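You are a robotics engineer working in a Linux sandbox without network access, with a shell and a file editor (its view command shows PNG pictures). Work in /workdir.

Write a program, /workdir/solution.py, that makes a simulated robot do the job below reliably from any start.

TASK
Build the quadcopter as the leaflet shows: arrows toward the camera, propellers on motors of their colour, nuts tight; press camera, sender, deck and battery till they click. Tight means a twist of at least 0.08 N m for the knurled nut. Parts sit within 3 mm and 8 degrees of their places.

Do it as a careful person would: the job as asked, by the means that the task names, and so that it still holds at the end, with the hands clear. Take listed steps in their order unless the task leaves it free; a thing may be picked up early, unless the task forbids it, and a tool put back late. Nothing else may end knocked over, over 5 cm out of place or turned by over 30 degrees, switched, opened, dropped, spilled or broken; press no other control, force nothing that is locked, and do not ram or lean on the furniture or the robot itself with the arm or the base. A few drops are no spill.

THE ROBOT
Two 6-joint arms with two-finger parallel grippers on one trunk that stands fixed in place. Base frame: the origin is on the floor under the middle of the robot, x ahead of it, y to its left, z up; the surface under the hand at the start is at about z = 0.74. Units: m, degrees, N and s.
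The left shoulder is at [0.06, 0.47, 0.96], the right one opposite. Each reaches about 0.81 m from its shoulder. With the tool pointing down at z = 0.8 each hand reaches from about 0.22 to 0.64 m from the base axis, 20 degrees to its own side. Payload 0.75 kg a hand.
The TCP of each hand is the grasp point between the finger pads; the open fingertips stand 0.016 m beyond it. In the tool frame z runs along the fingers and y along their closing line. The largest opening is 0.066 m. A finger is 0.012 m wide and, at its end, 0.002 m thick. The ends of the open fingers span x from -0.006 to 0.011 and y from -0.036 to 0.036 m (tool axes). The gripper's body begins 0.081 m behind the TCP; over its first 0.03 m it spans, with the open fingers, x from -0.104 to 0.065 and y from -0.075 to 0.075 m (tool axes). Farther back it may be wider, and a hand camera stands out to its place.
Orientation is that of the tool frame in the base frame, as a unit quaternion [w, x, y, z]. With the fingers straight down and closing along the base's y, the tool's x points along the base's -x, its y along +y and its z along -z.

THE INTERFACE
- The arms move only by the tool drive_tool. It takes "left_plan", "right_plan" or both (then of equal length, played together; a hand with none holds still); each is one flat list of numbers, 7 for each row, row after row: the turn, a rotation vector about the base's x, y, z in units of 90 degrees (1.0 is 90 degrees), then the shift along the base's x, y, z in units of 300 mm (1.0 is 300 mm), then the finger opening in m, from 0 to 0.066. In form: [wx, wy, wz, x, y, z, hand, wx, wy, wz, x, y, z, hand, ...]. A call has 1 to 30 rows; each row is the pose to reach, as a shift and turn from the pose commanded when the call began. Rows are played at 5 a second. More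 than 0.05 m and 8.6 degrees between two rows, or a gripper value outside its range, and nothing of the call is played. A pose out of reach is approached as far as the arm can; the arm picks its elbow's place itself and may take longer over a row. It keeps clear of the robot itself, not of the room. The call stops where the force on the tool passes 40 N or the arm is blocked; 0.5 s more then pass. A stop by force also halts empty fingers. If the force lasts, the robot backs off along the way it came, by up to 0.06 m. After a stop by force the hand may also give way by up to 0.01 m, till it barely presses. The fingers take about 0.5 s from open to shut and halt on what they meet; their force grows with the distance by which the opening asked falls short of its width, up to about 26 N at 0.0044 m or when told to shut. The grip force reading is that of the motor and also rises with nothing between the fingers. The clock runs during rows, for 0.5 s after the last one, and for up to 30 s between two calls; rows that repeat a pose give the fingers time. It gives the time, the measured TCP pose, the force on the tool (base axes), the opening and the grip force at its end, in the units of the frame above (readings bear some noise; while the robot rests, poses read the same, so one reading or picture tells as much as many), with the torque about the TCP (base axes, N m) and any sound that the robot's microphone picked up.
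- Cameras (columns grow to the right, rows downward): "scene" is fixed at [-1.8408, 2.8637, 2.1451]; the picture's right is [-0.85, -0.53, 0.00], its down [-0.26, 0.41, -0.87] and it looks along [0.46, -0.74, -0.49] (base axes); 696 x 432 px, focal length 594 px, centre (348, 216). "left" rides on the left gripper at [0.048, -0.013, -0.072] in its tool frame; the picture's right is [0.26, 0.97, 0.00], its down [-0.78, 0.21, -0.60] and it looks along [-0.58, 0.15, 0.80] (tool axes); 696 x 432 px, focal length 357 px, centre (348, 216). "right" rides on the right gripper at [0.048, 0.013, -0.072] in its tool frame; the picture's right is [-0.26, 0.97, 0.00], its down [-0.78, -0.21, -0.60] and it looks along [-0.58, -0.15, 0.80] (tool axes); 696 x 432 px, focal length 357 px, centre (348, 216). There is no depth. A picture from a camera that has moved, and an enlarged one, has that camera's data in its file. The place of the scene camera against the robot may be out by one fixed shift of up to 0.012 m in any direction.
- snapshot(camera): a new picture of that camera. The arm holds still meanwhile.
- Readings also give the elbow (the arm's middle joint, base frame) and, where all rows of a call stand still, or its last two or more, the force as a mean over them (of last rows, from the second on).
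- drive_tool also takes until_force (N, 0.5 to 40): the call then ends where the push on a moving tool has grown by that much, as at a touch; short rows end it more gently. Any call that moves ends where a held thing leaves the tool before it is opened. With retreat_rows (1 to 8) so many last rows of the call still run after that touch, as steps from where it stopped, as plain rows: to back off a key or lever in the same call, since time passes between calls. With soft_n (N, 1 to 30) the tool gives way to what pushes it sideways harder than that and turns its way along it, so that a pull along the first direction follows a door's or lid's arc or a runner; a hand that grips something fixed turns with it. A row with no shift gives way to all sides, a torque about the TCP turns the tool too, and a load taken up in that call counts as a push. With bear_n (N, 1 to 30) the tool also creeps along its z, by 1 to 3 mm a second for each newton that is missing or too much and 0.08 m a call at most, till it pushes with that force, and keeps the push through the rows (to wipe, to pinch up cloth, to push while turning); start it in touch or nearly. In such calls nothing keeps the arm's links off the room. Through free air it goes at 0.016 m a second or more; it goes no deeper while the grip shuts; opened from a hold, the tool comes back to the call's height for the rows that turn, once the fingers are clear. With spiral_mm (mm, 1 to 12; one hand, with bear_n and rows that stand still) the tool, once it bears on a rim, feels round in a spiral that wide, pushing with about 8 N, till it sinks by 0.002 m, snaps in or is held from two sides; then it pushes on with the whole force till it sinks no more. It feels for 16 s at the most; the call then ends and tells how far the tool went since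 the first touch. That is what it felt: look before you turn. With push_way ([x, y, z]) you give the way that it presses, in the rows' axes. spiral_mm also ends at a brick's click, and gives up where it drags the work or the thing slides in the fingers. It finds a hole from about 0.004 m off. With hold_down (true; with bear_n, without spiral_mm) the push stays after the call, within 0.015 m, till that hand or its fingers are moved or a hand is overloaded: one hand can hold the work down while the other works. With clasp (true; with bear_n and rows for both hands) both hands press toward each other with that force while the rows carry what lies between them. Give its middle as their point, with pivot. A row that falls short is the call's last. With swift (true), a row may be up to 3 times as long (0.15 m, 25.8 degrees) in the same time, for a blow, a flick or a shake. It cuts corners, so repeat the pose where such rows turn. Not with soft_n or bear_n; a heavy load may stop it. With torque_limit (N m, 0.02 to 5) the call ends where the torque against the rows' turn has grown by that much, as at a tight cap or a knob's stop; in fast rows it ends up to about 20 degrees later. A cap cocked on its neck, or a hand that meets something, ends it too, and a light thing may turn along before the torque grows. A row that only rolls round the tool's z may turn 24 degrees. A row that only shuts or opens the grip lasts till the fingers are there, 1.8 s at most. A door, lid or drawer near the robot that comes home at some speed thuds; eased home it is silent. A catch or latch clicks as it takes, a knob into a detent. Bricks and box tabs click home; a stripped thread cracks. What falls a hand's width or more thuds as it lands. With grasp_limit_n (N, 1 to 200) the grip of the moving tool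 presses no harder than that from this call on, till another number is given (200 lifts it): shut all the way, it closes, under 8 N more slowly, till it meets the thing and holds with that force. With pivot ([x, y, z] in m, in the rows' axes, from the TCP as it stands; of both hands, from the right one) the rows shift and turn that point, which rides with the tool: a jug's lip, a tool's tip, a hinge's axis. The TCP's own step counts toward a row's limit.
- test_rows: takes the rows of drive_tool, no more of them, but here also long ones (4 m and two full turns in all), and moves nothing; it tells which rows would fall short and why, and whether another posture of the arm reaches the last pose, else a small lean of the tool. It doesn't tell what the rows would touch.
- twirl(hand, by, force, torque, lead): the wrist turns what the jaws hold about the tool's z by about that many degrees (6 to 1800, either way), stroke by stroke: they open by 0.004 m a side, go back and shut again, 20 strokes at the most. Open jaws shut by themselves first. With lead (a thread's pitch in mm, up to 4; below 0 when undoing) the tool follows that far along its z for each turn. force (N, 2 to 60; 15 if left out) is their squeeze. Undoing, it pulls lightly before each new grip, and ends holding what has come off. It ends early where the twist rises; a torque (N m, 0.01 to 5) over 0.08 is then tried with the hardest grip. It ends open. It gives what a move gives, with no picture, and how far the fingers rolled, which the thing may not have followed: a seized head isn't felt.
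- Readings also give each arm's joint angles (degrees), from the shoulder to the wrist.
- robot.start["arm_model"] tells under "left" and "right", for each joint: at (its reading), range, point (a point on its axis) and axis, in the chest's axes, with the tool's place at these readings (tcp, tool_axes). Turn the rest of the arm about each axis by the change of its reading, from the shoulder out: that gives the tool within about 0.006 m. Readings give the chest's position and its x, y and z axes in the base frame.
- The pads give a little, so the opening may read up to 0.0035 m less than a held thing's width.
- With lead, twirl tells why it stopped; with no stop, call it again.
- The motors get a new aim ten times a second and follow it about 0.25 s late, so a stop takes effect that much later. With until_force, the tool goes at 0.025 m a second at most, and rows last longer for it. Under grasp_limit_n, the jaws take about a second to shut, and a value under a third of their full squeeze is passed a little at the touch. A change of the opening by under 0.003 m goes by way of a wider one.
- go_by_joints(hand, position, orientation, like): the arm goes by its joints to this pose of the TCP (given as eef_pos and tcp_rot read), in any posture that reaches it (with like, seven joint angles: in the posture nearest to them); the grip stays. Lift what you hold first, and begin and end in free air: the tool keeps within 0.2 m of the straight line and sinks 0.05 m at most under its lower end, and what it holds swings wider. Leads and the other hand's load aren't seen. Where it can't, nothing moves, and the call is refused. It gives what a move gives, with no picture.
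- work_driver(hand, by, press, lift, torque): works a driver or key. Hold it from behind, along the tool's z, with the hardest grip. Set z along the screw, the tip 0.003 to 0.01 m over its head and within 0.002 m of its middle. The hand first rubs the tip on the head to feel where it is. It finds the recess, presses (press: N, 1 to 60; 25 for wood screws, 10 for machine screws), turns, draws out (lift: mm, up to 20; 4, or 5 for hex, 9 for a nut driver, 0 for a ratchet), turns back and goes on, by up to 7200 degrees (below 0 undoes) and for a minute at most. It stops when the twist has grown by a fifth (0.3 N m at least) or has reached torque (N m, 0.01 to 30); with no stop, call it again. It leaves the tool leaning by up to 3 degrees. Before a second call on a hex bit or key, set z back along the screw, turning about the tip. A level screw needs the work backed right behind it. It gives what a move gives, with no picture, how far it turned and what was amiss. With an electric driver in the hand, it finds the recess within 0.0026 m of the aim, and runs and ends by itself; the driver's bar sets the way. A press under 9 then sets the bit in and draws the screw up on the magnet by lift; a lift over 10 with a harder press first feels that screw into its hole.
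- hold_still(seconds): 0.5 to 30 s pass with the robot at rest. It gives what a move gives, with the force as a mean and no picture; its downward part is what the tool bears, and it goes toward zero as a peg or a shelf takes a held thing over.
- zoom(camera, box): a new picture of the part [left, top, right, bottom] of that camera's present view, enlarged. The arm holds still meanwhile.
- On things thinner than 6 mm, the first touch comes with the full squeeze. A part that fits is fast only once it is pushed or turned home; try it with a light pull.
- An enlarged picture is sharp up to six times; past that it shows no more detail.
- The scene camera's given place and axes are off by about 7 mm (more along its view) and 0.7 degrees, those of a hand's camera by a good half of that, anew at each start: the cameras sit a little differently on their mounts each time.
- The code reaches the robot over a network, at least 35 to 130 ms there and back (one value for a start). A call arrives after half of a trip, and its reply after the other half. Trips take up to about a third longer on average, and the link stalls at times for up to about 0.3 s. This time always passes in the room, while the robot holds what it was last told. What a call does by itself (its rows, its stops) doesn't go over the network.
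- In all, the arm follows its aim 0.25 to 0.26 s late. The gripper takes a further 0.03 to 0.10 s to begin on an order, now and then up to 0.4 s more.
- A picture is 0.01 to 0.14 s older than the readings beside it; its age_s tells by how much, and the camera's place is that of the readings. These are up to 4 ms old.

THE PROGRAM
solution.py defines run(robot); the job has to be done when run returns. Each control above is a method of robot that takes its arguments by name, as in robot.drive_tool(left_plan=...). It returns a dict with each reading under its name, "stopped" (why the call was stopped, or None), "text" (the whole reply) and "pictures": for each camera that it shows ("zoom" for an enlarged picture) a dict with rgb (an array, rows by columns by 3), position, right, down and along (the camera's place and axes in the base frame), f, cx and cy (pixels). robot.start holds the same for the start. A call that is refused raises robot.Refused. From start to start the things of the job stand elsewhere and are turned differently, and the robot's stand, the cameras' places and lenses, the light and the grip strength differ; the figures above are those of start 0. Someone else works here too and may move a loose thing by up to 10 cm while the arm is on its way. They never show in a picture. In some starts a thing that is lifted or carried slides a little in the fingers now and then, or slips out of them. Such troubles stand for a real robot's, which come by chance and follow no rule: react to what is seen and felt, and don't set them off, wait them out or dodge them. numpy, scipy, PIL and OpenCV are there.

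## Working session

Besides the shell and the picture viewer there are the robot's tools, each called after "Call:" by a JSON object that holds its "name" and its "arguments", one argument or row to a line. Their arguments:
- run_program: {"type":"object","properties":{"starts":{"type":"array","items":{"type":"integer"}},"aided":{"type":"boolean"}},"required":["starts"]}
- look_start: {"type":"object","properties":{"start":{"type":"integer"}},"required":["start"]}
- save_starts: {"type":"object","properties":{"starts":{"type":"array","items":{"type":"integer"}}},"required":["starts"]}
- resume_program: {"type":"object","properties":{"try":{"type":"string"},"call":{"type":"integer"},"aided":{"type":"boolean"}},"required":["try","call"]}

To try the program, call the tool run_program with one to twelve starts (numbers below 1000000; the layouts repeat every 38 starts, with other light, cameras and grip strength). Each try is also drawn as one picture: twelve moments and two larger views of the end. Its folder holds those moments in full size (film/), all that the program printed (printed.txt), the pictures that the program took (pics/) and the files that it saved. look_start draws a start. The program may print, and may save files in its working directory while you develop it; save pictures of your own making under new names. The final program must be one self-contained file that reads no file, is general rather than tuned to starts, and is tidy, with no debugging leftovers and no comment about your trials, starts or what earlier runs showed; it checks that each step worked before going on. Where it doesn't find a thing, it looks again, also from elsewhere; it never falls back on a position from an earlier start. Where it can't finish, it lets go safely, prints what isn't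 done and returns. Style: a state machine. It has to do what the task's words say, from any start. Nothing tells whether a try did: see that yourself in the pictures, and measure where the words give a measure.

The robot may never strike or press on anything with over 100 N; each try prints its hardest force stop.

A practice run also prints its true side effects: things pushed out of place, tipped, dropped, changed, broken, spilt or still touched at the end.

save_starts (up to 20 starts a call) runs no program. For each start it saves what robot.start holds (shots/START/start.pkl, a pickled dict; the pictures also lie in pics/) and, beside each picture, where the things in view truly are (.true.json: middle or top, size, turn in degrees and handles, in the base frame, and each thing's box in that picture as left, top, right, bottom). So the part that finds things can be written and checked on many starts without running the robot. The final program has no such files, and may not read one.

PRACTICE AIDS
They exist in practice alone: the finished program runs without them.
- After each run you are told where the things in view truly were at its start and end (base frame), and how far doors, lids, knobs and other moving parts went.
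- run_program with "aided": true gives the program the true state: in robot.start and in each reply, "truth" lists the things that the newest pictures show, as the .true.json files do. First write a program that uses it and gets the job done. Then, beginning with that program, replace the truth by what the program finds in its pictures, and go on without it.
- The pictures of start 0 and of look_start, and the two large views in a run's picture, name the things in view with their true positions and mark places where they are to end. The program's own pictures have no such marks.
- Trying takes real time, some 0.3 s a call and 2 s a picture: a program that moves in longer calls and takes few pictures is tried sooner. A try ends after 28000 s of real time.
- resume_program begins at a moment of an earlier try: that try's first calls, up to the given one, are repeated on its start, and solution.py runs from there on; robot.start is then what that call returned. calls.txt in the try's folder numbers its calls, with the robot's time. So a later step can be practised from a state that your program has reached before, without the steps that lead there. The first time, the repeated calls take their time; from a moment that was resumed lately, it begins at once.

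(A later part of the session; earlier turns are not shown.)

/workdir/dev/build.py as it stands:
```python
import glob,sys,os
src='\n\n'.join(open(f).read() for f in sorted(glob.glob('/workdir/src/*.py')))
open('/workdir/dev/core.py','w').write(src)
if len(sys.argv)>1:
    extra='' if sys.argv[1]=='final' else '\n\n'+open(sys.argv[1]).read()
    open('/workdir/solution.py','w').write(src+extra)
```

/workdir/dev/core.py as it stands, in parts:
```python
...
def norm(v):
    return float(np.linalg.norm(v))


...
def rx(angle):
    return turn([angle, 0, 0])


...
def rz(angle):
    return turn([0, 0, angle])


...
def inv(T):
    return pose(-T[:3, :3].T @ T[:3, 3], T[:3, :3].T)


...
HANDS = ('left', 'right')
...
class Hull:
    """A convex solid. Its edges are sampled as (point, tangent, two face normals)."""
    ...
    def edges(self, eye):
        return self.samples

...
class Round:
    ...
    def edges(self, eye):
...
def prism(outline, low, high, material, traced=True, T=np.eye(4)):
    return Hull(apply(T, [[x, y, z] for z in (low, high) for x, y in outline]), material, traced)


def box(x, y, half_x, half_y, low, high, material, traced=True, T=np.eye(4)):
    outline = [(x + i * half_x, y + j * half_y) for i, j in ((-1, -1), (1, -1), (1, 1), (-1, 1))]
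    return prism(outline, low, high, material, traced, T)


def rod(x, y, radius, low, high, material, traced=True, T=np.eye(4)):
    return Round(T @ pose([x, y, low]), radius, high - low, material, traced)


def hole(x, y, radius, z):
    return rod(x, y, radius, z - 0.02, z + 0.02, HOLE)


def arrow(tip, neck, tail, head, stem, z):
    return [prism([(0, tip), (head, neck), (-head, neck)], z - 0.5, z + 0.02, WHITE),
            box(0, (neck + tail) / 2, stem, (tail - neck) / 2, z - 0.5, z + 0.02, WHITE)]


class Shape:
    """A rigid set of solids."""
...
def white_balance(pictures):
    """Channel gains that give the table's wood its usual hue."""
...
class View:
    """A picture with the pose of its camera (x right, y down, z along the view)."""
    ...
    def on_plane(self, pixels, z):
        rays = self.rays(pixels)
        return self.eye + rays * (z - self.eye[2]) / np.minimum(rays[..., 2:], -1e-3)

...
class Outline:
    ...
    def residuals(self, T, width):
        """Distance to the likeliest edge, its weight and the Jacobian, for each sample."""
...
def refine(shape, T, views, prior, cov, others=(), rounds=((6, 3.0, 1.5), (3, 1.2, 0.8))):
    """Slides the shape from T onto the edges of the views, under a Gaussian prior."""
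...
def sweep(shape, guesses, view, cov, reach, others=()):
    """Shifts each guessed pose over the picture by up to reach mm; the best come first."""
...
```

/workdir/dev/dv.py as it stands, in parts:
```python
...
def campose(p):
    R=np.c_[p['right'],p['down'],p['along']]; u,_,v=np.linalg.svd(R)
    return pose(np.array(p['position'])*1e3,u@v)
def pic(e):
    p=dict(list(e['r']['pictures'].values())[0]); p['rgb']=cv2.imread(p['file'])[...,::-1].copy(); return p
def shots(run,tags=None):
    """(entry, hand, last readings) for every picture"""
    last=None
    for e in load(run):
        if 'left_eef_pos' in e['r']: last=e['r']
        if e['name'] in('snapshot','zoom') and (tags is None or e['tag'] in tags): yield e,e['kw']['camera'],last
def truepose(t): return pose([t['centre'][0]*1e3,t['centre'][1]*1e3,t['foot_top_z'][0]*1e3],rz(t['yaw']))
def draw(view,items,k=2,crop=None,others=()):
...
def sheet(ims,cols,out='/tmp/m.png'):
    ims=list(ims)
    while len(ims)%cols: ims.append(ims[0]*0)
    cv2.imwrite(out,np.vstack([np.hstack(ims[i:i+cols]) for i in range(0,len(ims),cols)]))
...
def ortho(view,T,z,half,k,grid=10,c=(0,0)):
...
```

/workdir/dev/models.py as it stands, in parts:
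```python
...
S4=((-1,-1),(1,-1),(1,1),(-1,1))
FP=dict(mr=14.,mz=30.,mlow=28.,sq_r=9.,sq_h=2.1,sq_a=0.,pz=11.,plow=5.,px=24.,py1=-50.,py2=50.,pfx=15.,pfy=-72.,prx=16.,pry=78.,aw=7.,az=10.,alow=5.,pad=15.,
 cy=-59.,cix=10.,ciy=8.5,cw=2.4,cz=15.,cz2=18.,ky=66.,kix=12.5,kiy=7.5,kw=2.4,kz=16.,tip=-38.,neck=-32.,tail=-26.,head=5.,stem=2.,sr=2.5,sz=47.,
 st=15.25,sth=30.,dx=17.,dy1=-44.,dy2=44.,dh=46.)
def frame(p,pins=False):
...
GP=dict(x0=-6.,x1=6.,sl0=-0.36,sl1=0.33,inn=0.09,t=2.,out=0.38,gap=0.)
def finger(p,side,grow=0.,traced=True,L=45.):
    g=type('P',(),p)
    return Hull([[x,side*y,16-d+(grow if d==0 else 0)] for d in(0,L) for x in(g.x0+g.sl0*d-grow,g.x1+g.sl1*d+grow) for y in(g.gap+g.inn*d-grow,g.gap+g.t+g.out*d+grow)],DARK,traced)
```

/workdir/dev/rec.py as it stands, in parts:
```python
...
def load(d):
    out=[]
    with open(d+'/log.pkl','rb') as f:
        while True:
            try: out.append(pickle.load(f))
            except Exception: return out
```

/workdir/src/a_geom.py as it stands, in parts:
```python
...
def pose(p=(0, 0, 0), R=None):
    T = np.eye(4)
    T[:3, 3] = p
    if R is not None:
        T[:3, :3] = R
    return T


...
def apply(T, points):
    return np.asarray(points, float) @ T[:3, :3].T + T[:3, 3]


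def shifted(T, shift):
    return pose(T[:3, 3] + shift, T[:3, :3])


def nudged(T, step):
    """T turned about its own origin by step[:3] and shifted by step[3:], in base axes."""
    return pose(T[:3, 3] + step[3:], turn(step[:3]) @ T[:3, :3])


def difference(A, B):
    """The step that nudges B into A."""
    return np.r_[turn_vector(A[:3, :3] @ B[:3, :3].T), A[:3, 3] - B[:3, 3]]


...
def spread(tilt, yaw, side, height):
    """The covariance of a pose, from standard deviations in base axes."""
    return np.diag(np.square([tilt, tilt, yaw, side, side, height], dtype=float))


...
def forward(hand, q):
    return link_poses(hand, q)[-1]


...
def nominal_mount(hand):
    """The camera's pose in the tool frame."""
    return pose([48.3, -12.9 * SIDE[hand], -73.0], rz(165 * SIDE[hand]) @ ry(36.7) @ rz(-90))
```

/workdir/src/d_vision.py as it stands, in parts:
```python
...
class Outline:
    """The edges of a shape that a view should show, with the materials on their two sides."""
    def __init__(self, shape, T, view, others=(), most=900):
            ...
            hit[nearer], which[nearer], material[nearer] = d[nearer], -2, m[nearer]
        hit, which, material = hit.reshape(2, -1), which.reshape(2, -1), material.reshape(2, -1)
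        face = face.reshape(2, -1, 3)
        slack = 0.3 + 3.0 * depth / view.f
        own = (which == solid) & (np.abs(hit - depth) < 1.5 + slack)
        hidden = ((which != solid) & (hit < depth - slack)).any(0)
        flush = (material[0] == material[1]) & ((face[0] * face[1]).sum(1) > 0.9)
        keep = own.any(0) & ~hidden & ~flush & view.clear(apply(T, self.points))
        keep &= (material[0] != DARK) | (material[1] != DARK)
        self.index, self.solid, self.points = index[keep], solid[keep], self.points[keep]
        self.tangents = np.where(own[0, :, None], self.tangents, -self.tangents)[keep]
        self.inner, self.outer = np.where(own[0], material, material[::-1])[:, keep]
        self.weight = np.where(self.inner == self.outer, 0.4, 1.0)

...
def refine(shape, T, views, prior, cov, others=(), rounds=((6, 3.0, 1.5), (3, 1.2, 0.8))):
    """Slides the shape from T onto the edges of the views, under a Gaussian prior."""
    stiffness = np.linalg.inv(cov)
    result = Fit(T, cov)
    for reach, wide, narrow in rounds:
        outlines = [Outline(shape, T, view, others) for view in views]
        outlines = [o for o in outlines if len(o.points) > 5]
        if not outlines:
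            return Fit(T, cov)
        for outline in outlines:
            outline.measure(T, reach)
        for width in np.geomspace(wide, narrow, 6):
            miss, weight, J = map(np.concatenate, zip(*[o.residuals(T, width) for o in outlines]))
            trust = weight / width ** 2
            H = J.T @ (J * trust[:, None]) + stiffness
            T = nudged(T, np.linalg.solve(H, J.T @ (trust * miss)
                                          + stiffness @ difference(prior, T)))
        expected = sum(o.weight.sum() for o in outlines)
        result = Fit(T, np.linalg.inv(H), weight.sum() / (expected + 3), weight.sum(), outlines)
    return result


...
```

View /tmp/m.png

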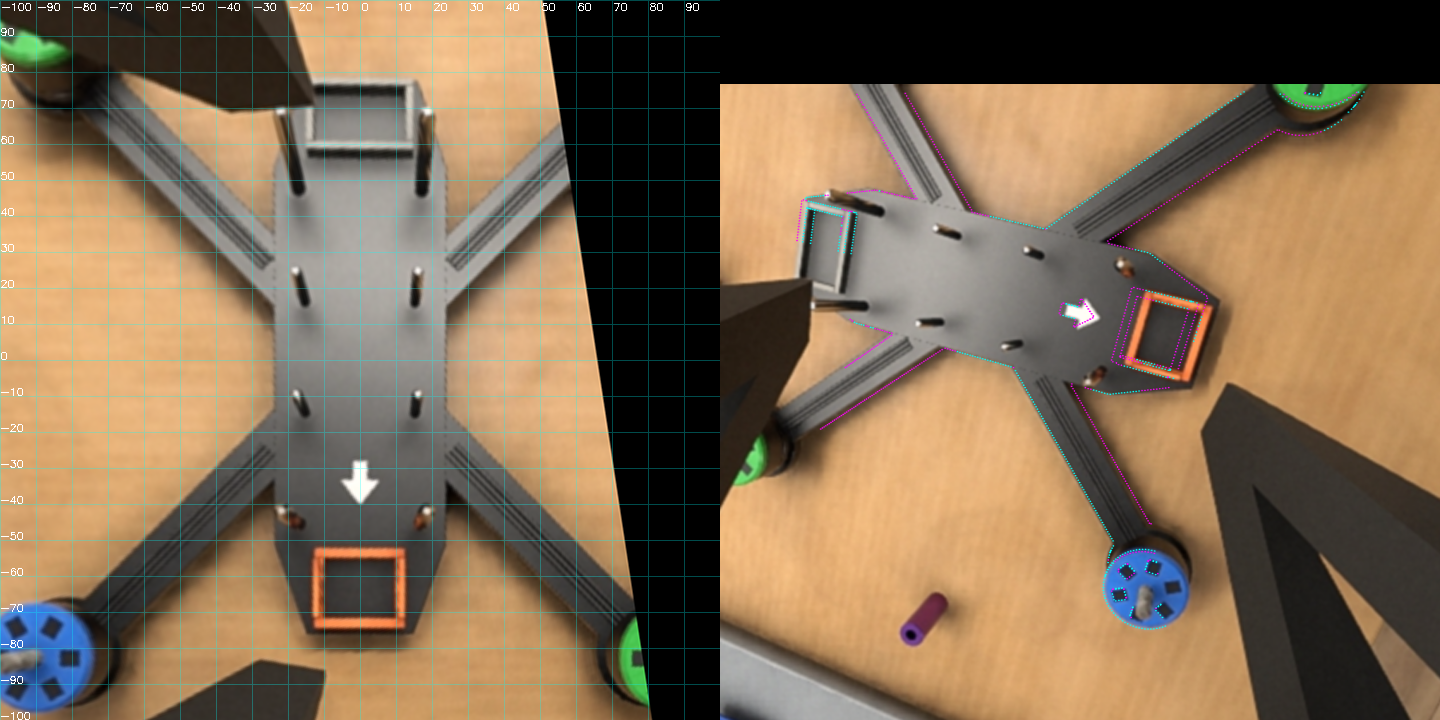

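```bash
cd /workdir; cat >> dev/models.py <<'E'
def cov_(h,Tc,w,grow=6):
    T=Tc@inv(nominal_mount(h)); return [(Shape([finger(GP,s,grow,L=85)]),T@pose([0,s*w/2,0])) for s in(-1,1)]
def gains(run):
    L=list(shots(run)); return {h:white_balance([pic(e)['rgb'] for e,hh,r in L if hh==h][:12] or [np.zeros((9,9,3))]) for h in HANDS}
def ba(build,p,free,obs,sched,prior=2.0,lens=False):
    """obs: list of dict(v,T,T0,cov,cam)"""
    p=dict(p); p0=dict(p); cams=sorted({o.get('cam',0) for o in obs}); n=len(free)+(4*len(cams) if lens else 0)
    for reach,width in sched:
        S=build(p); Ss=[build({**p,k:p[k]+1e-4}) for k in free]
        H=np.eye(n)/prior**2; b=np.zeros(n); b[:len(free)]=np.array([p0[k]-p[k] for k in free])/prior**2; Q=[]
        for o in obs:
            v=o['v']; f=refine(S,o['T'],[v],o['T0'],o['cov'],o.get('others',()),rounds=((reach,width*1.3,width),)); o['T']=T=f.T; o['q']=f.quality; Q.append(f.quality)
            if not f.outlines: continue
            ol=f.outlines[0]; m,w,J=ol.residuals(T,width); eye=apply(inv(T),v.eye); E0=S.edges(eye)[0][ol.index,0]
            Jp=np.zeros((len(m),n))
            for i,s in enumerate(Ss): Jp[:,i]=(((s.edges(eye)[0][ol.index,0]-E0)/1e-4)@T[:3,:3].T*J[:,3:]).sum(1)
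            if lens:
                d=ol.pixels-v.centre; rad=(d*ol.normal).sum(1); i=len(free)+4*cams.index(o['cam'])
                Jp[:,i]=rad/100; Jp[:,i+1]=rad*(d**2).sum(1)/v.f**2/100; Jp[:,i+2:i+4]=ol.normal*v.f/357
            w=w/width**2; K=np.linalg.inv(o['cov']); A=J.T@(J*w[:,None])+K; B=J.T@(Jp*w[:,None]); 
            H+=Jp.T@(Jp*w[:,None])-B.T@np.linalg.solve(A,B); b+=Jp.T@(w*m)-B.T@np.linalg.solve(A,J.T@(w*m)+K@difference(o['T0'],T))
        d=np.linalg.solve(H,b)
        for i,k in enumerate(free): p[k]+=d[i]*1.3
    sd=np.sqrt(np.diag(np.linalg.inv(H)))
    print('q',np.percentile(Q,[0,25,50,100])); print(','.join(f'{k}={p[k]:.2f}'+('?' if sd[i]>0.15 else '') for i,k in enumerate(free)))
    if lens: print(cams,d[len(free):].reshape(-1,4))
    return p
E
cat > /tmp/t.py <<'E'
import sys; sys.path.insert(0,'/workdir/dev')
from models import *
FP.update(cy=-63,pfy=-76,aw=6,tip=-40,neck=-33.5,tail=-28,sq_r=8.5,py2=54,dy2=46,prx=15)
F=frame(FP); obs=[]
for run,tags in (('runs/007_start23',['calib']),('runs/008_start1',['front','rear','mid','motor'])):
  G=gains(run)
  for e,h,r in shots(run,tags):
    p=pic(e); v=View(p,campose(p),G[h],cov_(h,campose(p),66)); T0=truepose([t for t in e['r']['truth'] if 'frame' in t['name']][0]); cov=spread(3,4,15,8)
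    if e['name']=='zoom': T=obs[-1]['T']
    else:
        s,T,g=sweep(F,[nudged(T0,[0,0,a,0,0,0]) for a in(-3,0,3)],v,cov,30)[0]
        T=refine(F,T,[v],T0,cov,rounds=((10,5,2.5),(6,3,1.5),(3,1.5,1))).T
    obs.append(dict(v=v,T=T,T0=T0,cov=cov,cam=run[-2:]+h,n=e['n'],run=run))
free=[k for k in FP if k not in('sr','sz','st','sth','dx','dy1','dy2','dh','pz')]
p=ba(frame,FP,free,obs,[(7,3)]*3+[(4,1.5)]*3+[(3,0.9)]*3)
ba(frame,p,free,obs,[(3,0.9)],lens=True)
pickle.dump((p,[{k:v for k,v in o.items() if k!='v'} for o in obs]),open('/tmp/frame.pkl','wb'))
F=frame(p,True)
sheet([draw(o['v'],[(F,o['T'])],1)[::-1,::-1] for o in obs if o['run'][-1]=='1' and o['n'] in(5,11,23,29)],2)
E
time python /tmp/t.py
```

```text
q [0.29 0.51 0.55 0.72]
mr=13.69,mz=29.38,mlow=28.32,sq_r=8.89,sq_h=2.18,sq_a=-0.01,plow=6.22,px=23.64,py1=-51.63,py2=51.72,pfx=14.90,pfy=-76.16,prx=15.73,pry=75.24,aw=6.85,az=10.66,alow=6.24,pad=15.19,cy=-63.52,cix=10.07,ciy=8.43,cw=2.24,cz=14.72,cz2=18.35,ky=63.46,kix=12.30,kiy=7.36,kw=2.10,kz=15.65,tip=-40.40,neck=-33.58,tail=-28.38,head=5.51,stem=1.95
q [0.29 0.51 0.55 0.72]
mr=13.68,mz=29.42,mlow=28.35,sq_r=8.89,sq_h=2.17,sq_a=-0.01,plow=6.23,px=23.65,py1=-51.63,py2=51.71,pfx=14.90,pfy=-76.17,prx=15.74,pry=75.24,aw=6.85,az=10.66,alow=6.25,pad=15.19,cy=-63.52,cix=10.07,ciy=8.43,cw=2.23,cz=14.72,cz2=18.35,ky=63.46,kix=12.31,kiy=7.35,kw=2.11,kz=15.65,tip=-40.41,neck=-33.58,tail=-28.38,head=5.51,stem=1.95
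['23left', '23right', 't1right'] [[-0.05  0.   -0.06  0.19]
 [-0.02 -0.    0.26  0.18]
 [-0.14  0.01 -0.   -0.01]]
real	1m28.195s
user	1m27.323s
sys	0m0.844s
```

View /tmp/m.png

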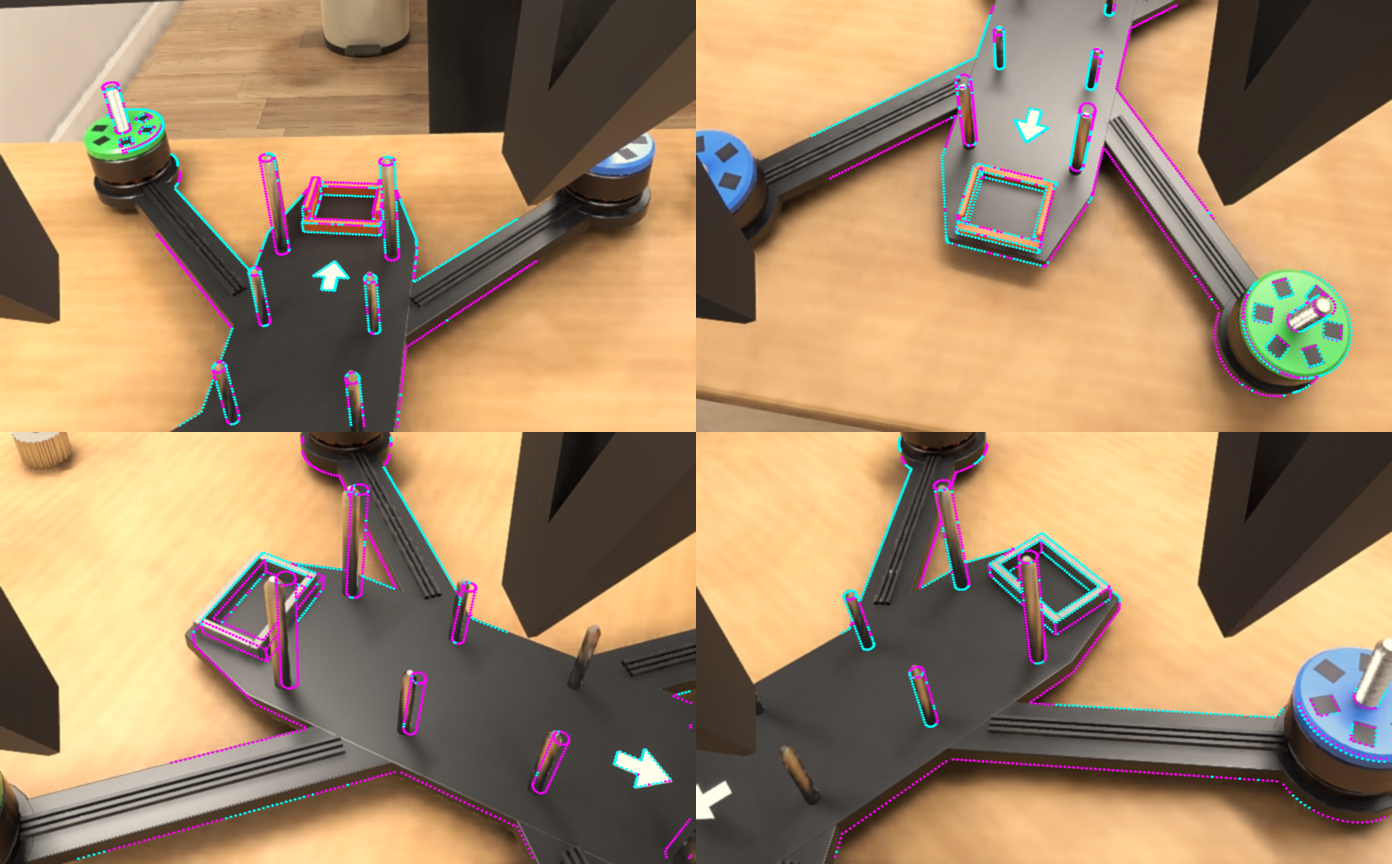

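```bash
cd /workdir; python - <<'E'
s=open('dev/models.py').read()
s=s.replace("""        S=build(p); Ss=[build({**p,k:p[k]+1e-4}) for k in free]
""","""        cache={}
""").replace("""            v=o['v']; f=refine""","""            a=o.get('arg',())
            if a not in cache: cache[a]=build(p,*a),[build({**p,k:p[k]+1e-4},*a) for k in free]
            S,Ss=cache[a]
            v=o['v']; f=refine""")
open('dev/models.py','w').write(s)
E
cat > /tmp/t.py <<'E'
import sys; sys.path.insert(0,'/workdir/dev')
from models import *
run='runs/008_start1';G=gains(run); ims=[]
def hand(p,w): return Shape([Hull(finger(p,s,L=42).corners+[0,s*w/2,0],DARK) for s in(-1,1)])
for e,h,r in shots(run,['grip']):
    if e['name']!='zoom' or e['n'] not in (83,90,93,100): continue
    p=pic(e); v=View(p,campose(p),G[h],cov_(h,campose(p),66)); q=np.array(r['right_joint angles'])[[0,1,3,4,5,6]]; T0=forward('right',q); w=r['right_width']*1e3
    S=hand(GP,w); cov=spread(2,2,10,10); s,T,g=sweep(S,[T0],v,cov,30)[0]; f=refine(S,T,[v],T0,cov,rounds=((12,6,3),(6,3,1.5)))
    print(e['n'],w,f.quality,difference(f.T,T0),apply(inv(f.T),v.eye))
    if e['n'] in(90,93): ims.append(ortho(v,f.T@pose(R=np.array([[0,1,0],[0,0,1],[1,0,0.]]).T),0,75,4.6,c=(0,-50)))
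    if e['n']==100: ims.append(ortho(v,f.T@pose(R=rx(90)),0,115,3,c=(-30,-70)))
sheet(ims[1:],2)
E
time python /tmp/t.py
```

```text
83 66.0 0.6125970570009601 [  5.21   2.78   0.71 -26.22   3.7  -11.29] [-21.24 338.99 -27.35]
90 66.0 0.6436763242244233 [ -2.5    1.97   0.56 -25.13   3.17 -12.94] [-332.92  -11.12  -73.3 ]
93 0.0 0.529225311122562 [ -7.46   1.17   0.61 -23.66  36.51  -4.59] [-293.52  -11.12  -87.24]
100 0.0 0.5903729438685527 [  9.14  -2.31   3.12 -22.74   4.57  -9.83] [  28.03 -337.2     1.28]
real	0m1.470s
user	0m1.280s
sys	0m0.180s
```

View /tmp/m.png

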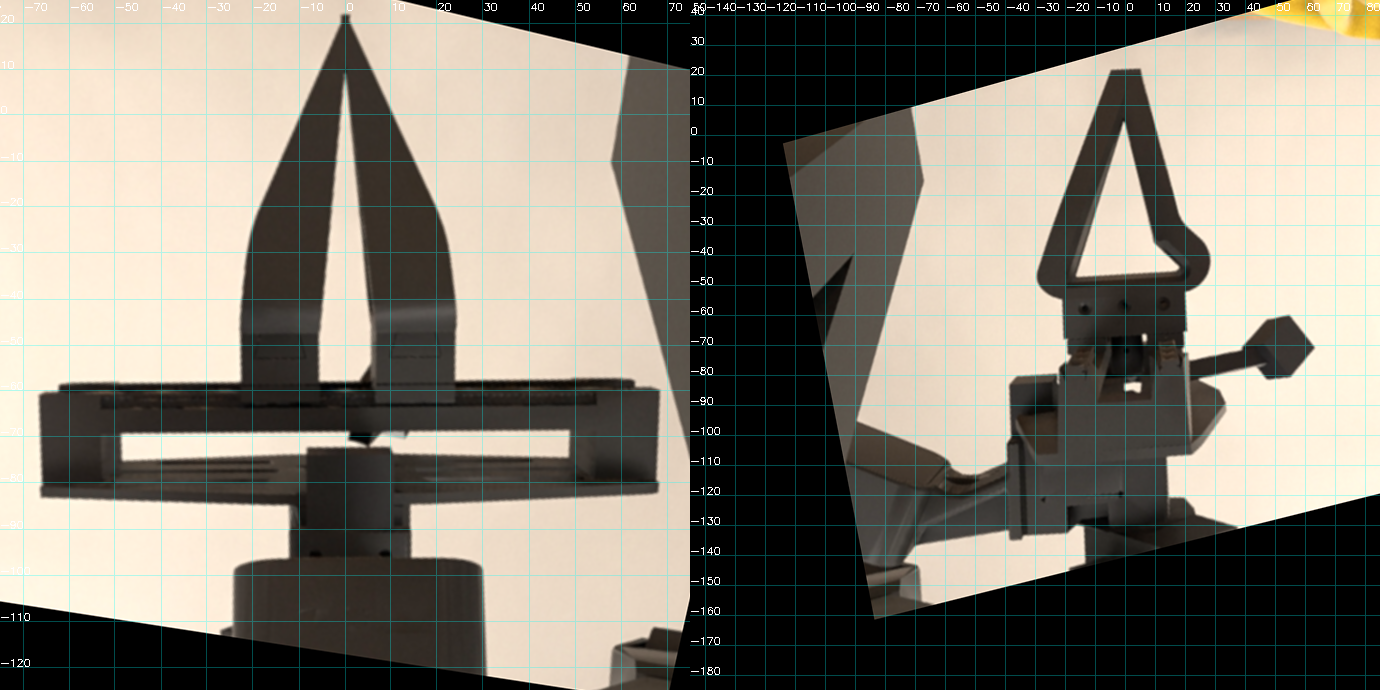

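```bash
cd /workdir; python - <<'E'
s=open('src/d_vision.py').read()
s=s.replace('''    """Slides the shape from T onto the edges of the views, under a Gaussian prior."""
    stiffness = np.linalg.inv(cov)
''','''    """Slides a shape (or one for each view) from T onto the edges, under a Gaussian prior."""
    stiffness = np.linalg.inv(cov)
    shapes = shape if isinstance(shape, list) else [shape] * len(views)
''').replace("outlines = [Outline(shape, T, view, others) for view in views]","outlines = [Outline(s, T, view, others) for s, view in zip(shapes, views)]")
s=s.replace("""        keep &= (material[0] != DARK) | (material[1] != DARK)
""","""        keep &= (material[0] != material[1]) | (material[0] > DARK)
""")
open('src/d_vision.py','w').write(s)
s=open('dev/models.py').read()
i=s.index('def ba(')
s=s[:i]+'''def ba(build,p,free,obs,sched,prior=2.0,psd={}):
    """obs: list of dict(v or vs,args,T,T0,cov)"""
    p=dict(p); p0=dict(p); n=len(free); pr=np.array([psd.get(k,prior) for k in free])
    for reach,width in sched:
        cache={}
        H=np.diag(1/pr**2); b=np.array([p0[k]-p[k] for k in free])/pr**2; Q=[]
        for o in obs:
            vs=o.get('vs') or [o['v']]; args=o.get('args',[()]*len(vs))
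            for a in args:
                if a not in cache: cache[a]=build(p,*a),[build({**p,k:p[k]+1e-6},*a) for k in free]
            f=refine([cache[a][0] for a in args],o['T'],vs,o['T0'],o['cov'],o.get('others',()),rounds=((reach,width*1.3,width),)); o['T']=T=f.T; o['q']=f.quality; Q.append(f.quality)
            if not f.outlines: continue
            rows=[]
            for ol in f.outlines:
                S,Ss=cache[args[vs.index(ol.view)]]
                m,w,J=ol.residuals(T,width); eye=apply(inv(T),ol.view.eye); E0=S.edges(eye)[0][:,0]
                Jp=np.zeros((len(m),n))
                for i,s in enumerate(Ss):
                    E=s.edges(eye)[0][:,0]
                    if len(E)==len(E0) and np.abs(E-E0).max()<1e-2: Jp[:,i]=(((E-E0)[ol.index]/1e-6)@T[:3,:3].T*J[:,3:]).sum(1)
                rows.append((m,w,J,Jp))
            m,w,J,Jp=map(np.concatenate,zip(*rows))
            w=w/width**2; K=np.linalg.inv(o['cov']); A=J.T@(J*w[:,None])+K; B=J.T@(Jp*w[:,None]); 
            H+=Jp.T@(Jp*w[:,None])-B.T@np.linalg.solve(A,B); b+=Jp.T@(w*m)-B.T@np.linalg.solve(A,J.T@(w*m)+K@difference(o['T0'],T))
        d=np.linalg.solve(H,b)
        for i,k in enumerate(free): p[k]+=d[i]*1.2
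    sd=np.sqrt(np.diag(np.linalg.inv(H)))
    print('q',np.percentile(Q,[0,25,50,100])); print(','.join(f'{k}={p[k]:.{3 if pr[i]<.3 else 2}f}'+('?' if sd[i]>0.1*pr[i] else '') for i,k in enumerate(free)))
    return p
'''
open('dev/models.py','w').write(s)
E
python dev/build.py; cat > /tmp/t.py <<'E'
import sys; sys.path.insert(0,'/workdir/dev')
from models import *
run='runs/008_start1';G=gains(run); ims=[]
GP.update(x0=-5,x1=5,sl0=-0.34,sl1=0.34,inn=0.09,t=1.2,out=0.42,gap=0)
def hand(p,w):
    return Shape([Hull(finger(p,s,L=40).corners+[0,s*w/2,0],DARK) for s in(-1,1)]+[Hull(finger(p,s,L=70,grow=-0.01).corners+[0,s*w/2,0],DARK,False) for s in(-1,1)])
vs=[];args=[]
for e,h,r in shots(run,['fingers']):
    vs.append(View(pic(e),nominal_mount(h),G[h])); args.append((r['right_width']*1e3,))
vs=vs[::-1][:5];args=args[::-1][:5];print(args)
cov=spread(0.5,0.5,4,4); I=np.eye(4)
def init(v): return refine(hand(GP,66),sweep(hand(GP,66),[shifted(I,v.T[:3,2]*d) for d in(-6,0,6)],v,cov,10)[0][1],[v],I,cov,rounds=((14,7,3),(6,3,1.5))).T
obs=[dict(vs=vs,args=args,T=init(vs[0]),T0=I,cov=cov)]
psd=dict(sl0=.05,sl1=.05,inn=.05,out=.05)
p=ba(hand,GP,[k for k in GP if k!='x0'],obs,[(14,6)]*3+[(7,3)]*3+[(4,1.5)]*3+[(3,0.9)]*3,psd=psd); GP.update(p); print(difference(obs[0]['T'],I))
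for s in range(30):
    d=pickle.load(open(f'/workdir/shots/{s}/start.pkl','rb'))
    for h in HANDS:
        v=View(d['pictures'][h],nominal_mount(h),white_balance([d['pictures'][h]['rgb']])); obs.append(dict(v=v,args=[(66,)],T=init(v),T0=I,cov=cov))
p=ba(hand,GP,[k for k in GP if k!='x0'],obs,[(4,1.5)]*2+[(3,0.9)]*2,psd=psd)
D=np.array([difference(o['T'],I) for o in obs[1:]]); print(np.median(D[::2],0),np.median(D[1::2],0),D.std(0)); print(difference(obs[0]['T'],I),D[3])
sheet([draw(v,[(hand(p,*a),obs[0]['T'])],1) for v,a in list(zip(vs,args))[::3]],2)
E
time python /tmp/t.py
```

```text
[(66.0,), (50.0,), (35.0,), (20.1,), (9.9,)]
q [0.8 0.8 0.8 0.8]
x1=4.96,sl0=-0.351?,sl1=0.201?,inn=0.099,t=1.61,out=0.451?,gap=-0.07
[ 0.35  0.21 -0.16 -2.54  6.66 -0.73]
q [0.58 0.8  0.88 0.98]
x1=5.01,sl0=-0.355,sl1=0.204,inn=0.098,t=1.55,out=0.435,gap=-0.01
[ 0.02  0.01  0.08  3.2   0.06 -0.38] [-0.06  0.01  0.04  2.9  -0.36  0.45] [0.22 0.25 0.26 3.17 2.29 3.4 ]
[ 0.41 -0.06 -0.15 -2.59  6.65 -0.54] [ 0.17  0.03 -0.31 -2.53  6.56 -0.66]
real	0m34.892s
user	0m34.469s
sys	0m0.388s
```

View /tmp/m.png

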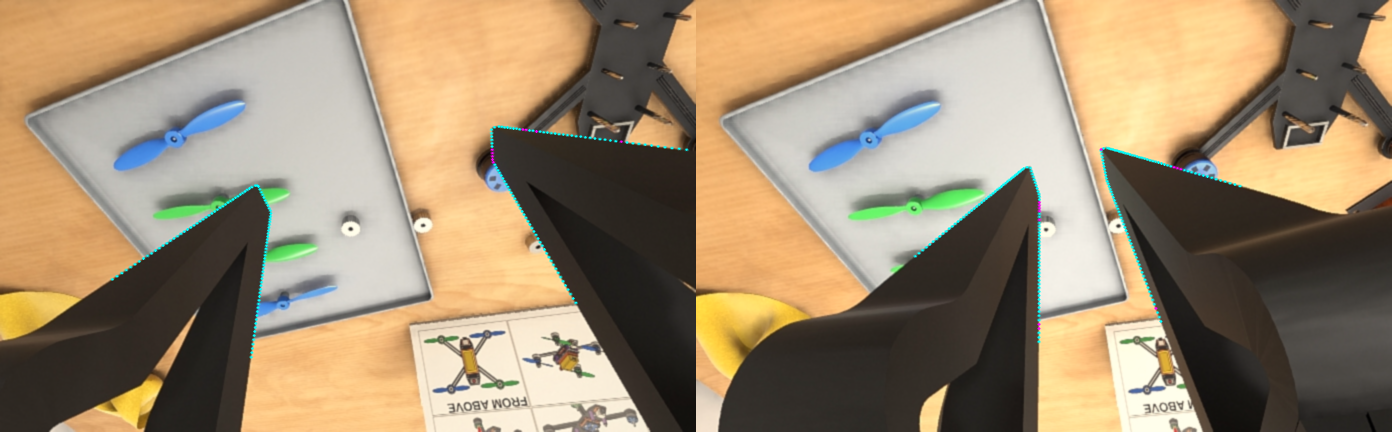

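```bash
cd /workdir
cat > src/c_shapes.py <<'E'
# ---------------------------------------------------------------------------- the gripper

OPEN = 66.0
TIP = np.array([3.0, 0.0, 16.0])


def finger_solids(width, grow=0.0, length=48.0, traced=False):
    """The tapered ends of the two fingers and their roots, in the tool frame."""
    def section(back, bulge=0.0):
        return [[x, width / 2 + y, TIP[2] - back + (grow if back == 0 else 0)]
                for x in (-2 - 0.355 * back - grow, 8 + 0.204 * back + bulge + grow)
                for y in (0.098 * back - grow, min(1.55 + 0.435 * back, 25.5) + grow)]

    end = np.array(section(0) + section(length))
    root = np.array(section(47) + section(56, 9.5) + section(66, 10) + section(80))
    return [Hull(corners * [1, side, 1], DARK, traced and corners is end)
            for corners in (end, root) for side in (-1, 1)]
E
python dev/build.py; python - <<'E'
s=open('/workdir/dev/models.py').read()
i=s.index('FP=dict');j=s.index('GP=dict')
s=s[:i]+'''FP=dict(mr=13.2,mr2=14.,mz=29.4,mz2=28.6,mlow=27.3,sq_r=8.89,sq_h=2.18,sq_g=2.18,pz=11.,px=23.64,py1=-51.63,py2=51.72,pfx=14.90,pfy=-76.16,prx=15.73,pry=75.24,aw=6.85,aw2=6.85,az=10.9,pad=15.19,cy=-63.52,cix=10.07,ciy=8.43,cw=2.24,cz=14.72,cz2=18.35,ky=63.46,kix=12.30,kiy=7.36,kw=2.10,kz=15.65,tip=-40.40,neck=-33.58,tail=-28.38,head=5.51,stem=1.95,
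 sr=2.5,sz=46.,st=15.25,sth=28.5,str=1.5,dr=1.8,dx=17.,dy1=-45.,dy2=45.,dh=43.5,ck=8.4,ckw=2.2,ckx=10.1)
def frame(p,pins=True):
    g=type('P',(),p); s=[]
    o=[(g.pfx,g.pfy),(g.px,g.py1),(g.px,g.py2),(g.prx,g.pry),(-g.prx,g.pry),(-g.px,g.py2),(-g.px,g.py1),(-g.pfx,g.pfy)]
    s+=[prism(o,g.pz-.1,g.pz,DARK),prism(o,6,g.pz-.1,METAL,False)]
    for i,j in S4:
        x,y=81.32*i,81.32*j; A=pose(R=rz(np.degrees(np.arctan2(j,i)))); o=[(20,g.aw),(20,-g.aw),(105,-g.aw2),(105,g.aw2)]; c=BLUE if i==j else GREEN
        s+=[prism(o,g.az-.1,g.az,DARK,T=A),prism(o,6,g.az-.1,METAL,False,T=A),rod(x,y,g.pad,g.az-.1,g.az,DARK),rod(x,y,g.pad,6,g.az-.1,METAL,False),rod(x,y,g.mr2,g.az,g.mlow,METAL,False),rod(x,y,g.mr2,g.mlow,g.mz2,c),rod(x,y,g.mr,g.mz2-.5,g.mz,c),rod(x,y,g.sr,g.mz,g.sz,METAL,pins)]
        s+=[box(g.sq_r,0,g.sq_h,g.sq_g,g.mz-.5,g.mz+.02,DARK,T=pose([x,y,0],rz(60*k))) for k in range(6)]
        s+=[rod(g.st*i,g.st*j,g.str,g.pz,g.sth,METAL,pins),rod(g.dx*i,g.dy1 if j<0 else g.dy2,g.dr,g.pz,g.dh,METAL,pins)]
    for i in(-1,1):
        s+=[box(i*(g.cix+g.cw/2),g.cy,g.cw/2,g.ciy,g.pz,g.cz,ORANGE),box(i*(g.ckx+g.ckw/2),g.cy,g.ckw/2,g.ck,g.cz-.2,g.cz2,ORANGE),box(0,g.cy+i*(g.ciy+g.cw/2),g.cix+g.cw,g.cw/2,g.pz,g.cz,ORANGE)]
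        s+=[box(i*(g.kix+g.kw/2),g.ky,g.kw/2,g.kiy,g.pz,g.kz,GREY),box(0,g.ky+i*(g.kiy+g.kw/2),g.kix+g.kw,g.kw/2,g.pz,g.kz,GREY)]
    return Shape(s+arrow(g.tip,g.neck,g.tail,g.head,g.stem,g.pz))
'''+s[j:]
s=s.replace("""def cov_(h,Tc,w,grow=6):
    T=Tc@inv(nominal_mount(h)); return [(Shape([finger(GP,s,grow,L=85)]),T@pose([0,s*w/2,0])) for s in(-1,1)]
""","""def mounts(run):
    out={}; S=Shape(finger_solids(66,0,40,True)+finger_solids(66,-.01)); cov=spread(.3,.3,4,4); I=np.eye(4)
    for h in HANDS:
        p=dict(load(run)[0]['r']['pictures'][h]); p['rgb']=cv2.imread(p['file'])[...,::-1].copy(); v=View(p,nominal_mount(h),white_balance([p['rgb']]))
        out[h]=inv(refine(S,sweep(S,[shifted(I,v.T[:3,2]*d) for d in(-6,0,6)],v,cov,10)[0][1],[v],I,cov,rounds=((14,7,3),(6,3,1.5),(3,1.2,.8))).T)@nominal_mount(h)
    return out
def cov_(M,Tc,w): return [(Shape(finger_solids(w,0.8)),Tc@inv(M))]
""")
open('/workdir/dev/models.py','w').write(s)
E
cat > /tmp/t.py <<'E'
import sys; sys.path.insert(0,'/workdir/dev')
from models import *
F=frame(FP); obs=[]
for run,tags in (('runs/007_start23',['calib']),('runs/008_start1',['front','rear','mid','motor'])):
  G=gains(run); M=mounts(run)
  for e,h,r in shots(run,tags):
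    if run[-1]=='3' and e['n']%4: continue
    p=pic(e); v=View(p,campose(p),G[h],cov_(M[h],campose(p),66)); T0=truepose([t for t in e['r']['truth'] if 'frame' in t['name']][0]); cov=spread(3,4,15,8)
    if e['name']=='zoom': obs[-1]['vs'].append(v); continue
    s,T,g=sweep(F,[nudged(T0,[0,0,a,0,0,0]) for a in(-3,0,3)],v,cov,30)[0]
    T=refine(F,T,[v],T0,cov,rounds=((10,5,2.5),(6,3,1.5),(3,1.5,1))).T
    obs.append(dict(vs=[v],T=T,T0=T0,cov=cov,cam=run[-2:]+h,n=e['n'],run=run))
free=[k for k in FP if k not in('pz',)]
p=ba(frame,FP,free,obs,[(6,2.5)]*2+[(4,1.5)]*3+[(3,0.9)]*4)
pickle.dump((p,obs),open('/tmp/frame.pkl','wb'))
F=frame(p,True)
sheet([draw(o['vs'][-1],[(F,o['T'])],1)[::-1,::-1] for o in obs if o['run'][-1]=='1' and o['n'] in(4,10,22,28)],2)
E
(time python /tmp/t.py) > /tmp/o1.txt 2>&1 &
cat > dev/parts.py <<'E'
from models import *
def ns(p): return type('P',(),p)
def red(p):
    g=ns(p); s=[box(0,0,22,g.hy,g.z0,g.z1,RED),box(0,0,g.sx,g.sy,g.z1,g.sz,RED)]+arrow(g.tip,g.neck,g.tail,g.head,g.stem,g.sz)
    for i,j in S4: s+=[rod(g.st*i,g.st*j,g.gr,0,g.gz,DARK),hole(g.st*i,g.st*j,g.hr,g.gz)]
    for i in(-1,1):
        s+=[box(i*g.px,g.py,g.pw,g.ph,g.z1-.3,g.z1+.1,METAL)]+[box(i*g.fx,k*g.fy,g.fw,g.fh,g.z1-.3,g.fz,DARK) for k in(-1,0,1)]
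    return Shape(s)
def spacer(p):
    g=ns(p); return Shape([box(0,0,19,g.hy,0,g.z1,ORANGE),hole(0,0,g.R,g.z1)]+[hole(g.st*i,g.st*j,g.hr,g.z1) for i,j in S4])
def blue(p):
    g=ns(p); s=[box(0,0,19,g.hy,g.z0,g.z1,BLUE),box(0,0,g.cw,g.cw,g.z1,g.cz,DARK,T=pose([0,g.cy,0],rz(45))),box(g.wx,g.wy,g.ww,g.wh,g.z1,g.wz,WHITE),box(g.ux,g.uy,g.uw,g.uh,g.z1,g.uz,METAL)]+arrow(g.tip,g.neck,g.tail,g.head,g.stem,g.z1)
    for i,j in S4: s+=[rod(g.st*i,g.st*j,g.gr,0,g.gz,YELLOW),hole(g.st*i,g.st*j,g.hr,g.gz)]
    return Shape(s)
def camera(p):
    g=ns(p); A=pose([0,0,g.lz],rx(90))
    return Shape([box(0,0,9.5,g.hy,0,g.hz,WHITE),rod(0,0,g.r1,g.hy,g.l1,DARK,T=A),rod(0,0,g.r2,g.l1,g.l2,DARK,T=A)])
def sender(p):
    g=ns(p); return Shape([box(0,0,12,g.hy,0,g.hz,METAL),rod(0,0,g.nr,g.hz,g.nz,METAL),rod(0,0,g.sr,g.nz,g.c0,DARK),rod(0,0,g.cr,g.c0,g.c1,RED),rod(0,0,g.cr2,g.c1-1,g.c2,RED)])
def deck(p):
    g=ns(p); s=[box(0,(g.y1+g.y0)/2,22,(g.y1-g.y0)/2,0,g.z1,DARK)]+[hole(g.dx*i,g.dy*j+g.oy,g.hr,g.z1) for i,j in S4]
    for i in(-1,1): s+=[box(i*(g.ix+g.w/2),0,g.w/2,g.iy,g.z1,g.z2,ORANGE),box(0,i*(g.iy+g.w/2),g.ix+g.w,g.w/2,g.z1,g.z2,ORANGE)]
    return Shape(s)
def battery(p):
    g=ns(p); c=g.c
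    return Shape([Hull([[i*(g.hx-a),j*(36-b),g.hz+k*(g.hz-d)] for i,j in S4 for k in(-1,1) for a,b,d in((0,c,c),(c,0,c),(c,c,0))],YELLOW),box(0,-35.8,g.pw,.5,g.p0,g.p1,DARK)])
def prop(p,m=BLUE):
    g=ns(p); s=[rod(0,0,g.r,0,g.hz,m),hole(0,0,g.hr,g.hz)]; way=1 if m==BLUE else -1
    X=(6,12,20,30,42,54,60,63.3)
    sec=[[[x,way*p[f'a{i}'],g.bz+p[f'h{i}']],[x,-way*p[f'b{i}'],g.bz-p[f'k{i}']]] for i,x in enumerate(X)]
    for R in(rz(0),rz(180)):
        for a,b in zip(sec,sec[1:]):
            c=np.array(a+b); s.append(Hull(np.r_[c+[0,0,.2],c-[0,0,.2]]@R.T,m))
    return Shape(s)
def nut(p):
    g=ns(p); return Shape([rod(0,0,8.3,0,g.hz,METAL),hole(0,0,g.hr,g.hz)])
PP=dict(r=6.5,hz=8.,hr=2.8,bz=4.)
for i,(a,h) in enumerate(zip((2.5,3.5,6,7,6.5,5,3.3,1),(1.5,2,2.6,2.6,2,1.2,.7,.2))): PP.update({f'a{i}':a,f'b{i}':a,f'h{i}':h,f'k{i}':h})
P={'red power board':(red,dict(hy=21.,z0=1.5,z1=3.1,sx=11.,sy=13.,sz=5.,tip=-8.,neck=-1.,tail=6.5,head=6.,stem=2.,st=15.25,gr=3.2,gz=6.,hr=2.,px=5.,py=18.,pw=3.5,ph=2.5,fx=17.5,fy=7.,fw=2.5,fh=2.6,fz=4.),0),
'orange stack spacer':(spacer,dict(hy=19.,z1=5.,R=11.,st=15.25,hr=2.),0),
'blue flight board':(blue,dict(hy=19.,z0=1.5,z1=3.1,cw=5.,cz=4.,cy=5.,wx=-15.5,wy=0.,ww=2.3,wh=6.5,wz=5.5,ux=15.,uy=0.,uw=3.5,uh=4.5,uz=5.5,tip=-14.5,neck=-7.5,tail=-2.,head=5.5,stem=2.,st=15.25,gr=3.2,gz=5.,hr=2.),0),
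'white flight camera':(camera,dict(hy=8.,hz=20.,lz=11.,r1=5.5,l1=12.,r2=7.,l2=18.),5),
'silver video sender':(sender,dict(hy=7.,hz=14.,nr=3.,nz=19.,sr=1.5,c0=35.,cr=5.5,c1=42.5,cr2=4.3,c2=44.),0),
'top deck':(deck,dict(y0=-58.,y1=50.,z1=3.,dx=17.,dy=45.,oy=0.,hr=2.5,ix=18.,iy=36.5,w=3.,z2=12.),4),
'yellow flight battery':(battery,dict(hx=17.5,hz=15.,c=1.5,pw=7.,p0=16.,p1=24.),0),
'blue propeller':(prop,PP,0),'knurled nut':(nut,dict(hz=12.,hr=2.6),0)}
E
cat > /tmp/t2.py <<'E'
import sys; sys.path.insert(0,'/workdir/dev')
from parts import *
run='runs/008_start0';G=gains(run); M=mounts(run); ims=[]
for name,(b,p,oy) in P.items():
  if len(sys.argv)>1 and not any(a in name for a in sys.argv[1:]): continue
  best=None
  for flip in ((1,-1) if name in('blue flight board','blue propeller') else (1,)):
    q=dict(p)
    for k in q:
        if k in('wx','ux') or (name=='blue propeller' and k[0] in 'hk' and k[1].isdigit()): q[k]*=flip
    S=b(q); obs=[]
    for e,h,r in shots(run,[name]+(['green propeller'] if 'prop' in name else [])):
        if e['name']!='zoom': continue
        pc=pic(e); v=View(pc,campose(pc),G[h],cov_(M[h],campose(pc),66)); aim=v.on_plane([348,216],755)
        want={'blue propeller':[371,-297,756],'green propeller':[437,-301,756]}.get(e['tag'],aim)
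        T0=min([truepose(t) for t in e['r']['truth'] if t['name']==e['tag']],key=lambda T:norm(T[:3,3]-want))@pose([0,oy,0]); cov=spread(2,4,15,6)
        a=(GREEN,) if 'green' in e['tag'] else (); S=b(q,*a)
        s,T,g=sweep(S,[nudged(T0,[0,0,a,0,0,z]) for a in(-4,0,4) for z in(-6,0,6)],v,cov,25)[0]
        f=refine(S,T,[v],T0,cov,rounds=((12,6,3),(6,3,1.5)))
        obs.append(dict(v=v,args=[a],T=f.T,T0=T0,cov=cov,q=f.quality))
    sc=np.mean([o['q'] for o in obs])
    if best is None or sc>best[0]: best=sc,q,obs
  _,q,obs=best; print(name)
  q=ba(b,q,[k for k in q if k!='bz'],obs,[(10,4)]*2+[(6,2.5)]*3+[(4,1.5)]*3+[(3,1)]*3,prior=1.)
  ims+=[draw(o['v'],[(b(q,*o['args'][0]),o['T'])],1,280) for o in obs[:2]]
sheet(ims,5,'/tmp/m2.png')
E
time python /tmp/t2.py; wait; cat /tmp/o1.txt
```

```text
red power board
q [0.63 0.64 0.66 0.69]
hy=21.00,z0=1.75?,z1=3.45?,sx=11.57,sy=13.88,sz=4.82?,tip=-9.31,neck=-0.87,tail=5.60,head=6.70,stem=2.40,st=15.32,gr=3.06,gz=5.55?,hr=1.69,px=5.02,py=18.14,pw=3.09,ph=2.67,fx=17.55,fy=7.03,fw=2.32,fh=2.72,fz=4.50?
orange stack spacer
q [0.86 0.88 0.9  0.92]
hy=19.01,z1=4.85,R=10.90,st=15.29,hr=1.92
blue flight board
q [0.65 0.66 0.67 0.68]
hy=19.02,z0=1.98?,z1=3.59?,cw=5.06,cz=4.64?,cy=5.01,wx=14.98,wy=-0.05,ww=2.30,wh=6.12,wz=5.20?,ux=-14.42,uy=-0.17,uw=3.02,uh=4.22,uz=5.82?,tip=-15.52?,neck=-8.40,tail=-2.98,head=5.72,stem=2.05,st=15.31,gr=3.12,gz=5.71?,hr=1.70
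white flight camera
q [0.62 0.62 0.62 0.78]
hy=7.93,hz=19.77?,lz=12.07?,r1=5.40,l1=12.58?,r2=6.98,l2=18.20
silver video sender
q [0.51 0.56 0.62 0.62]
hy=6.82,hz=14.56?,nr=3.00?,nz=20.27?,sr=1.53,c0=35.49?,cr=5.57,c1=42.55?,cr2=4.28,c2=44.55?
top deck
q [0.65 0.67 0.68 0.7 ]
y0=-60.54?,y1=54.42?,z1=2.63?,dx=17.14,dy=46.62,oy=0.04,hr=2.75,ix=18.09,iy=36.89,w=3.00,z2=11.71?
yellow flight battery
q [0.56 0.59 0.62 0.64]
hx=17.29,hz=14.32,c=0.01,pw=7.87?,p0=15.59?,p1=24.00?
blue propeller
q [0.68 0.71 0.74 0.83]
r=6.81,hz=7.62,hr=2.46,a0=3.07,b0=3.32?,h0=1.72?,k0=1.65?,a1=3.68,b1=3.79,h1=2.47?,k1=2.55?,a2=5.64?,b2=5.68?,h2=2.84?,k2=3.21?,a3=6.91?,b3=6.98?,h3=2.58?,k3=3.08?,a4=6.80?,b4=6.96?,h4=1.96?,k4=2.51?,a5=5.21?,b5=5.43?,h5=1.12?,k5=1.58?,a6=3.64?,b6=3.86?,h6=0.63?,k6=1.06?,a7=0.96?,b7=1.00?,h7=-0.26?,k7=0.36?
knurled nut
q [0.52 0.56 0.6  0.67]
hz=10.27?,hr=2.52
q [0.55 0.63 0.66 0.73]
mr=12.88,mr2=13.80,mz=29.88,mz2=28.74,mlow=26.25,sq_r=8.92,sq_h=2.45,sq_g=2.06,px=23.69,py1=-51.37,py2=51.53,pfx=14.72,pfy=-76.35,prx=15.77,pry=75.35,aw=6.85,aw2=6.85,az=10.79,pad=15.22,cy=-63.51,cix=9.85,ciy=8.37,cw=2.37,cz=14.73,cz2=18.73,ky=63.45,kix=12.33,kiy=7.39,kw=2.08,kz=15.83,tip=-40.41,neck=-33.64,tail=-28.48,head=5.42,stem=1.92,sr=2.36,sz=45.50,st=15.13,sth=30.50,str=1.42,dr=1.93,dx=16.87,dy1=-45.70,dy2=45.59,dh=43.75,ck=7.79,ckw=1.58,ckx=10.67

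real	2m38.525s
user	2m36.092s
sys	0m1.753s
real	0m45.105s
user	0m44.606s
sys	0m0.320s
```

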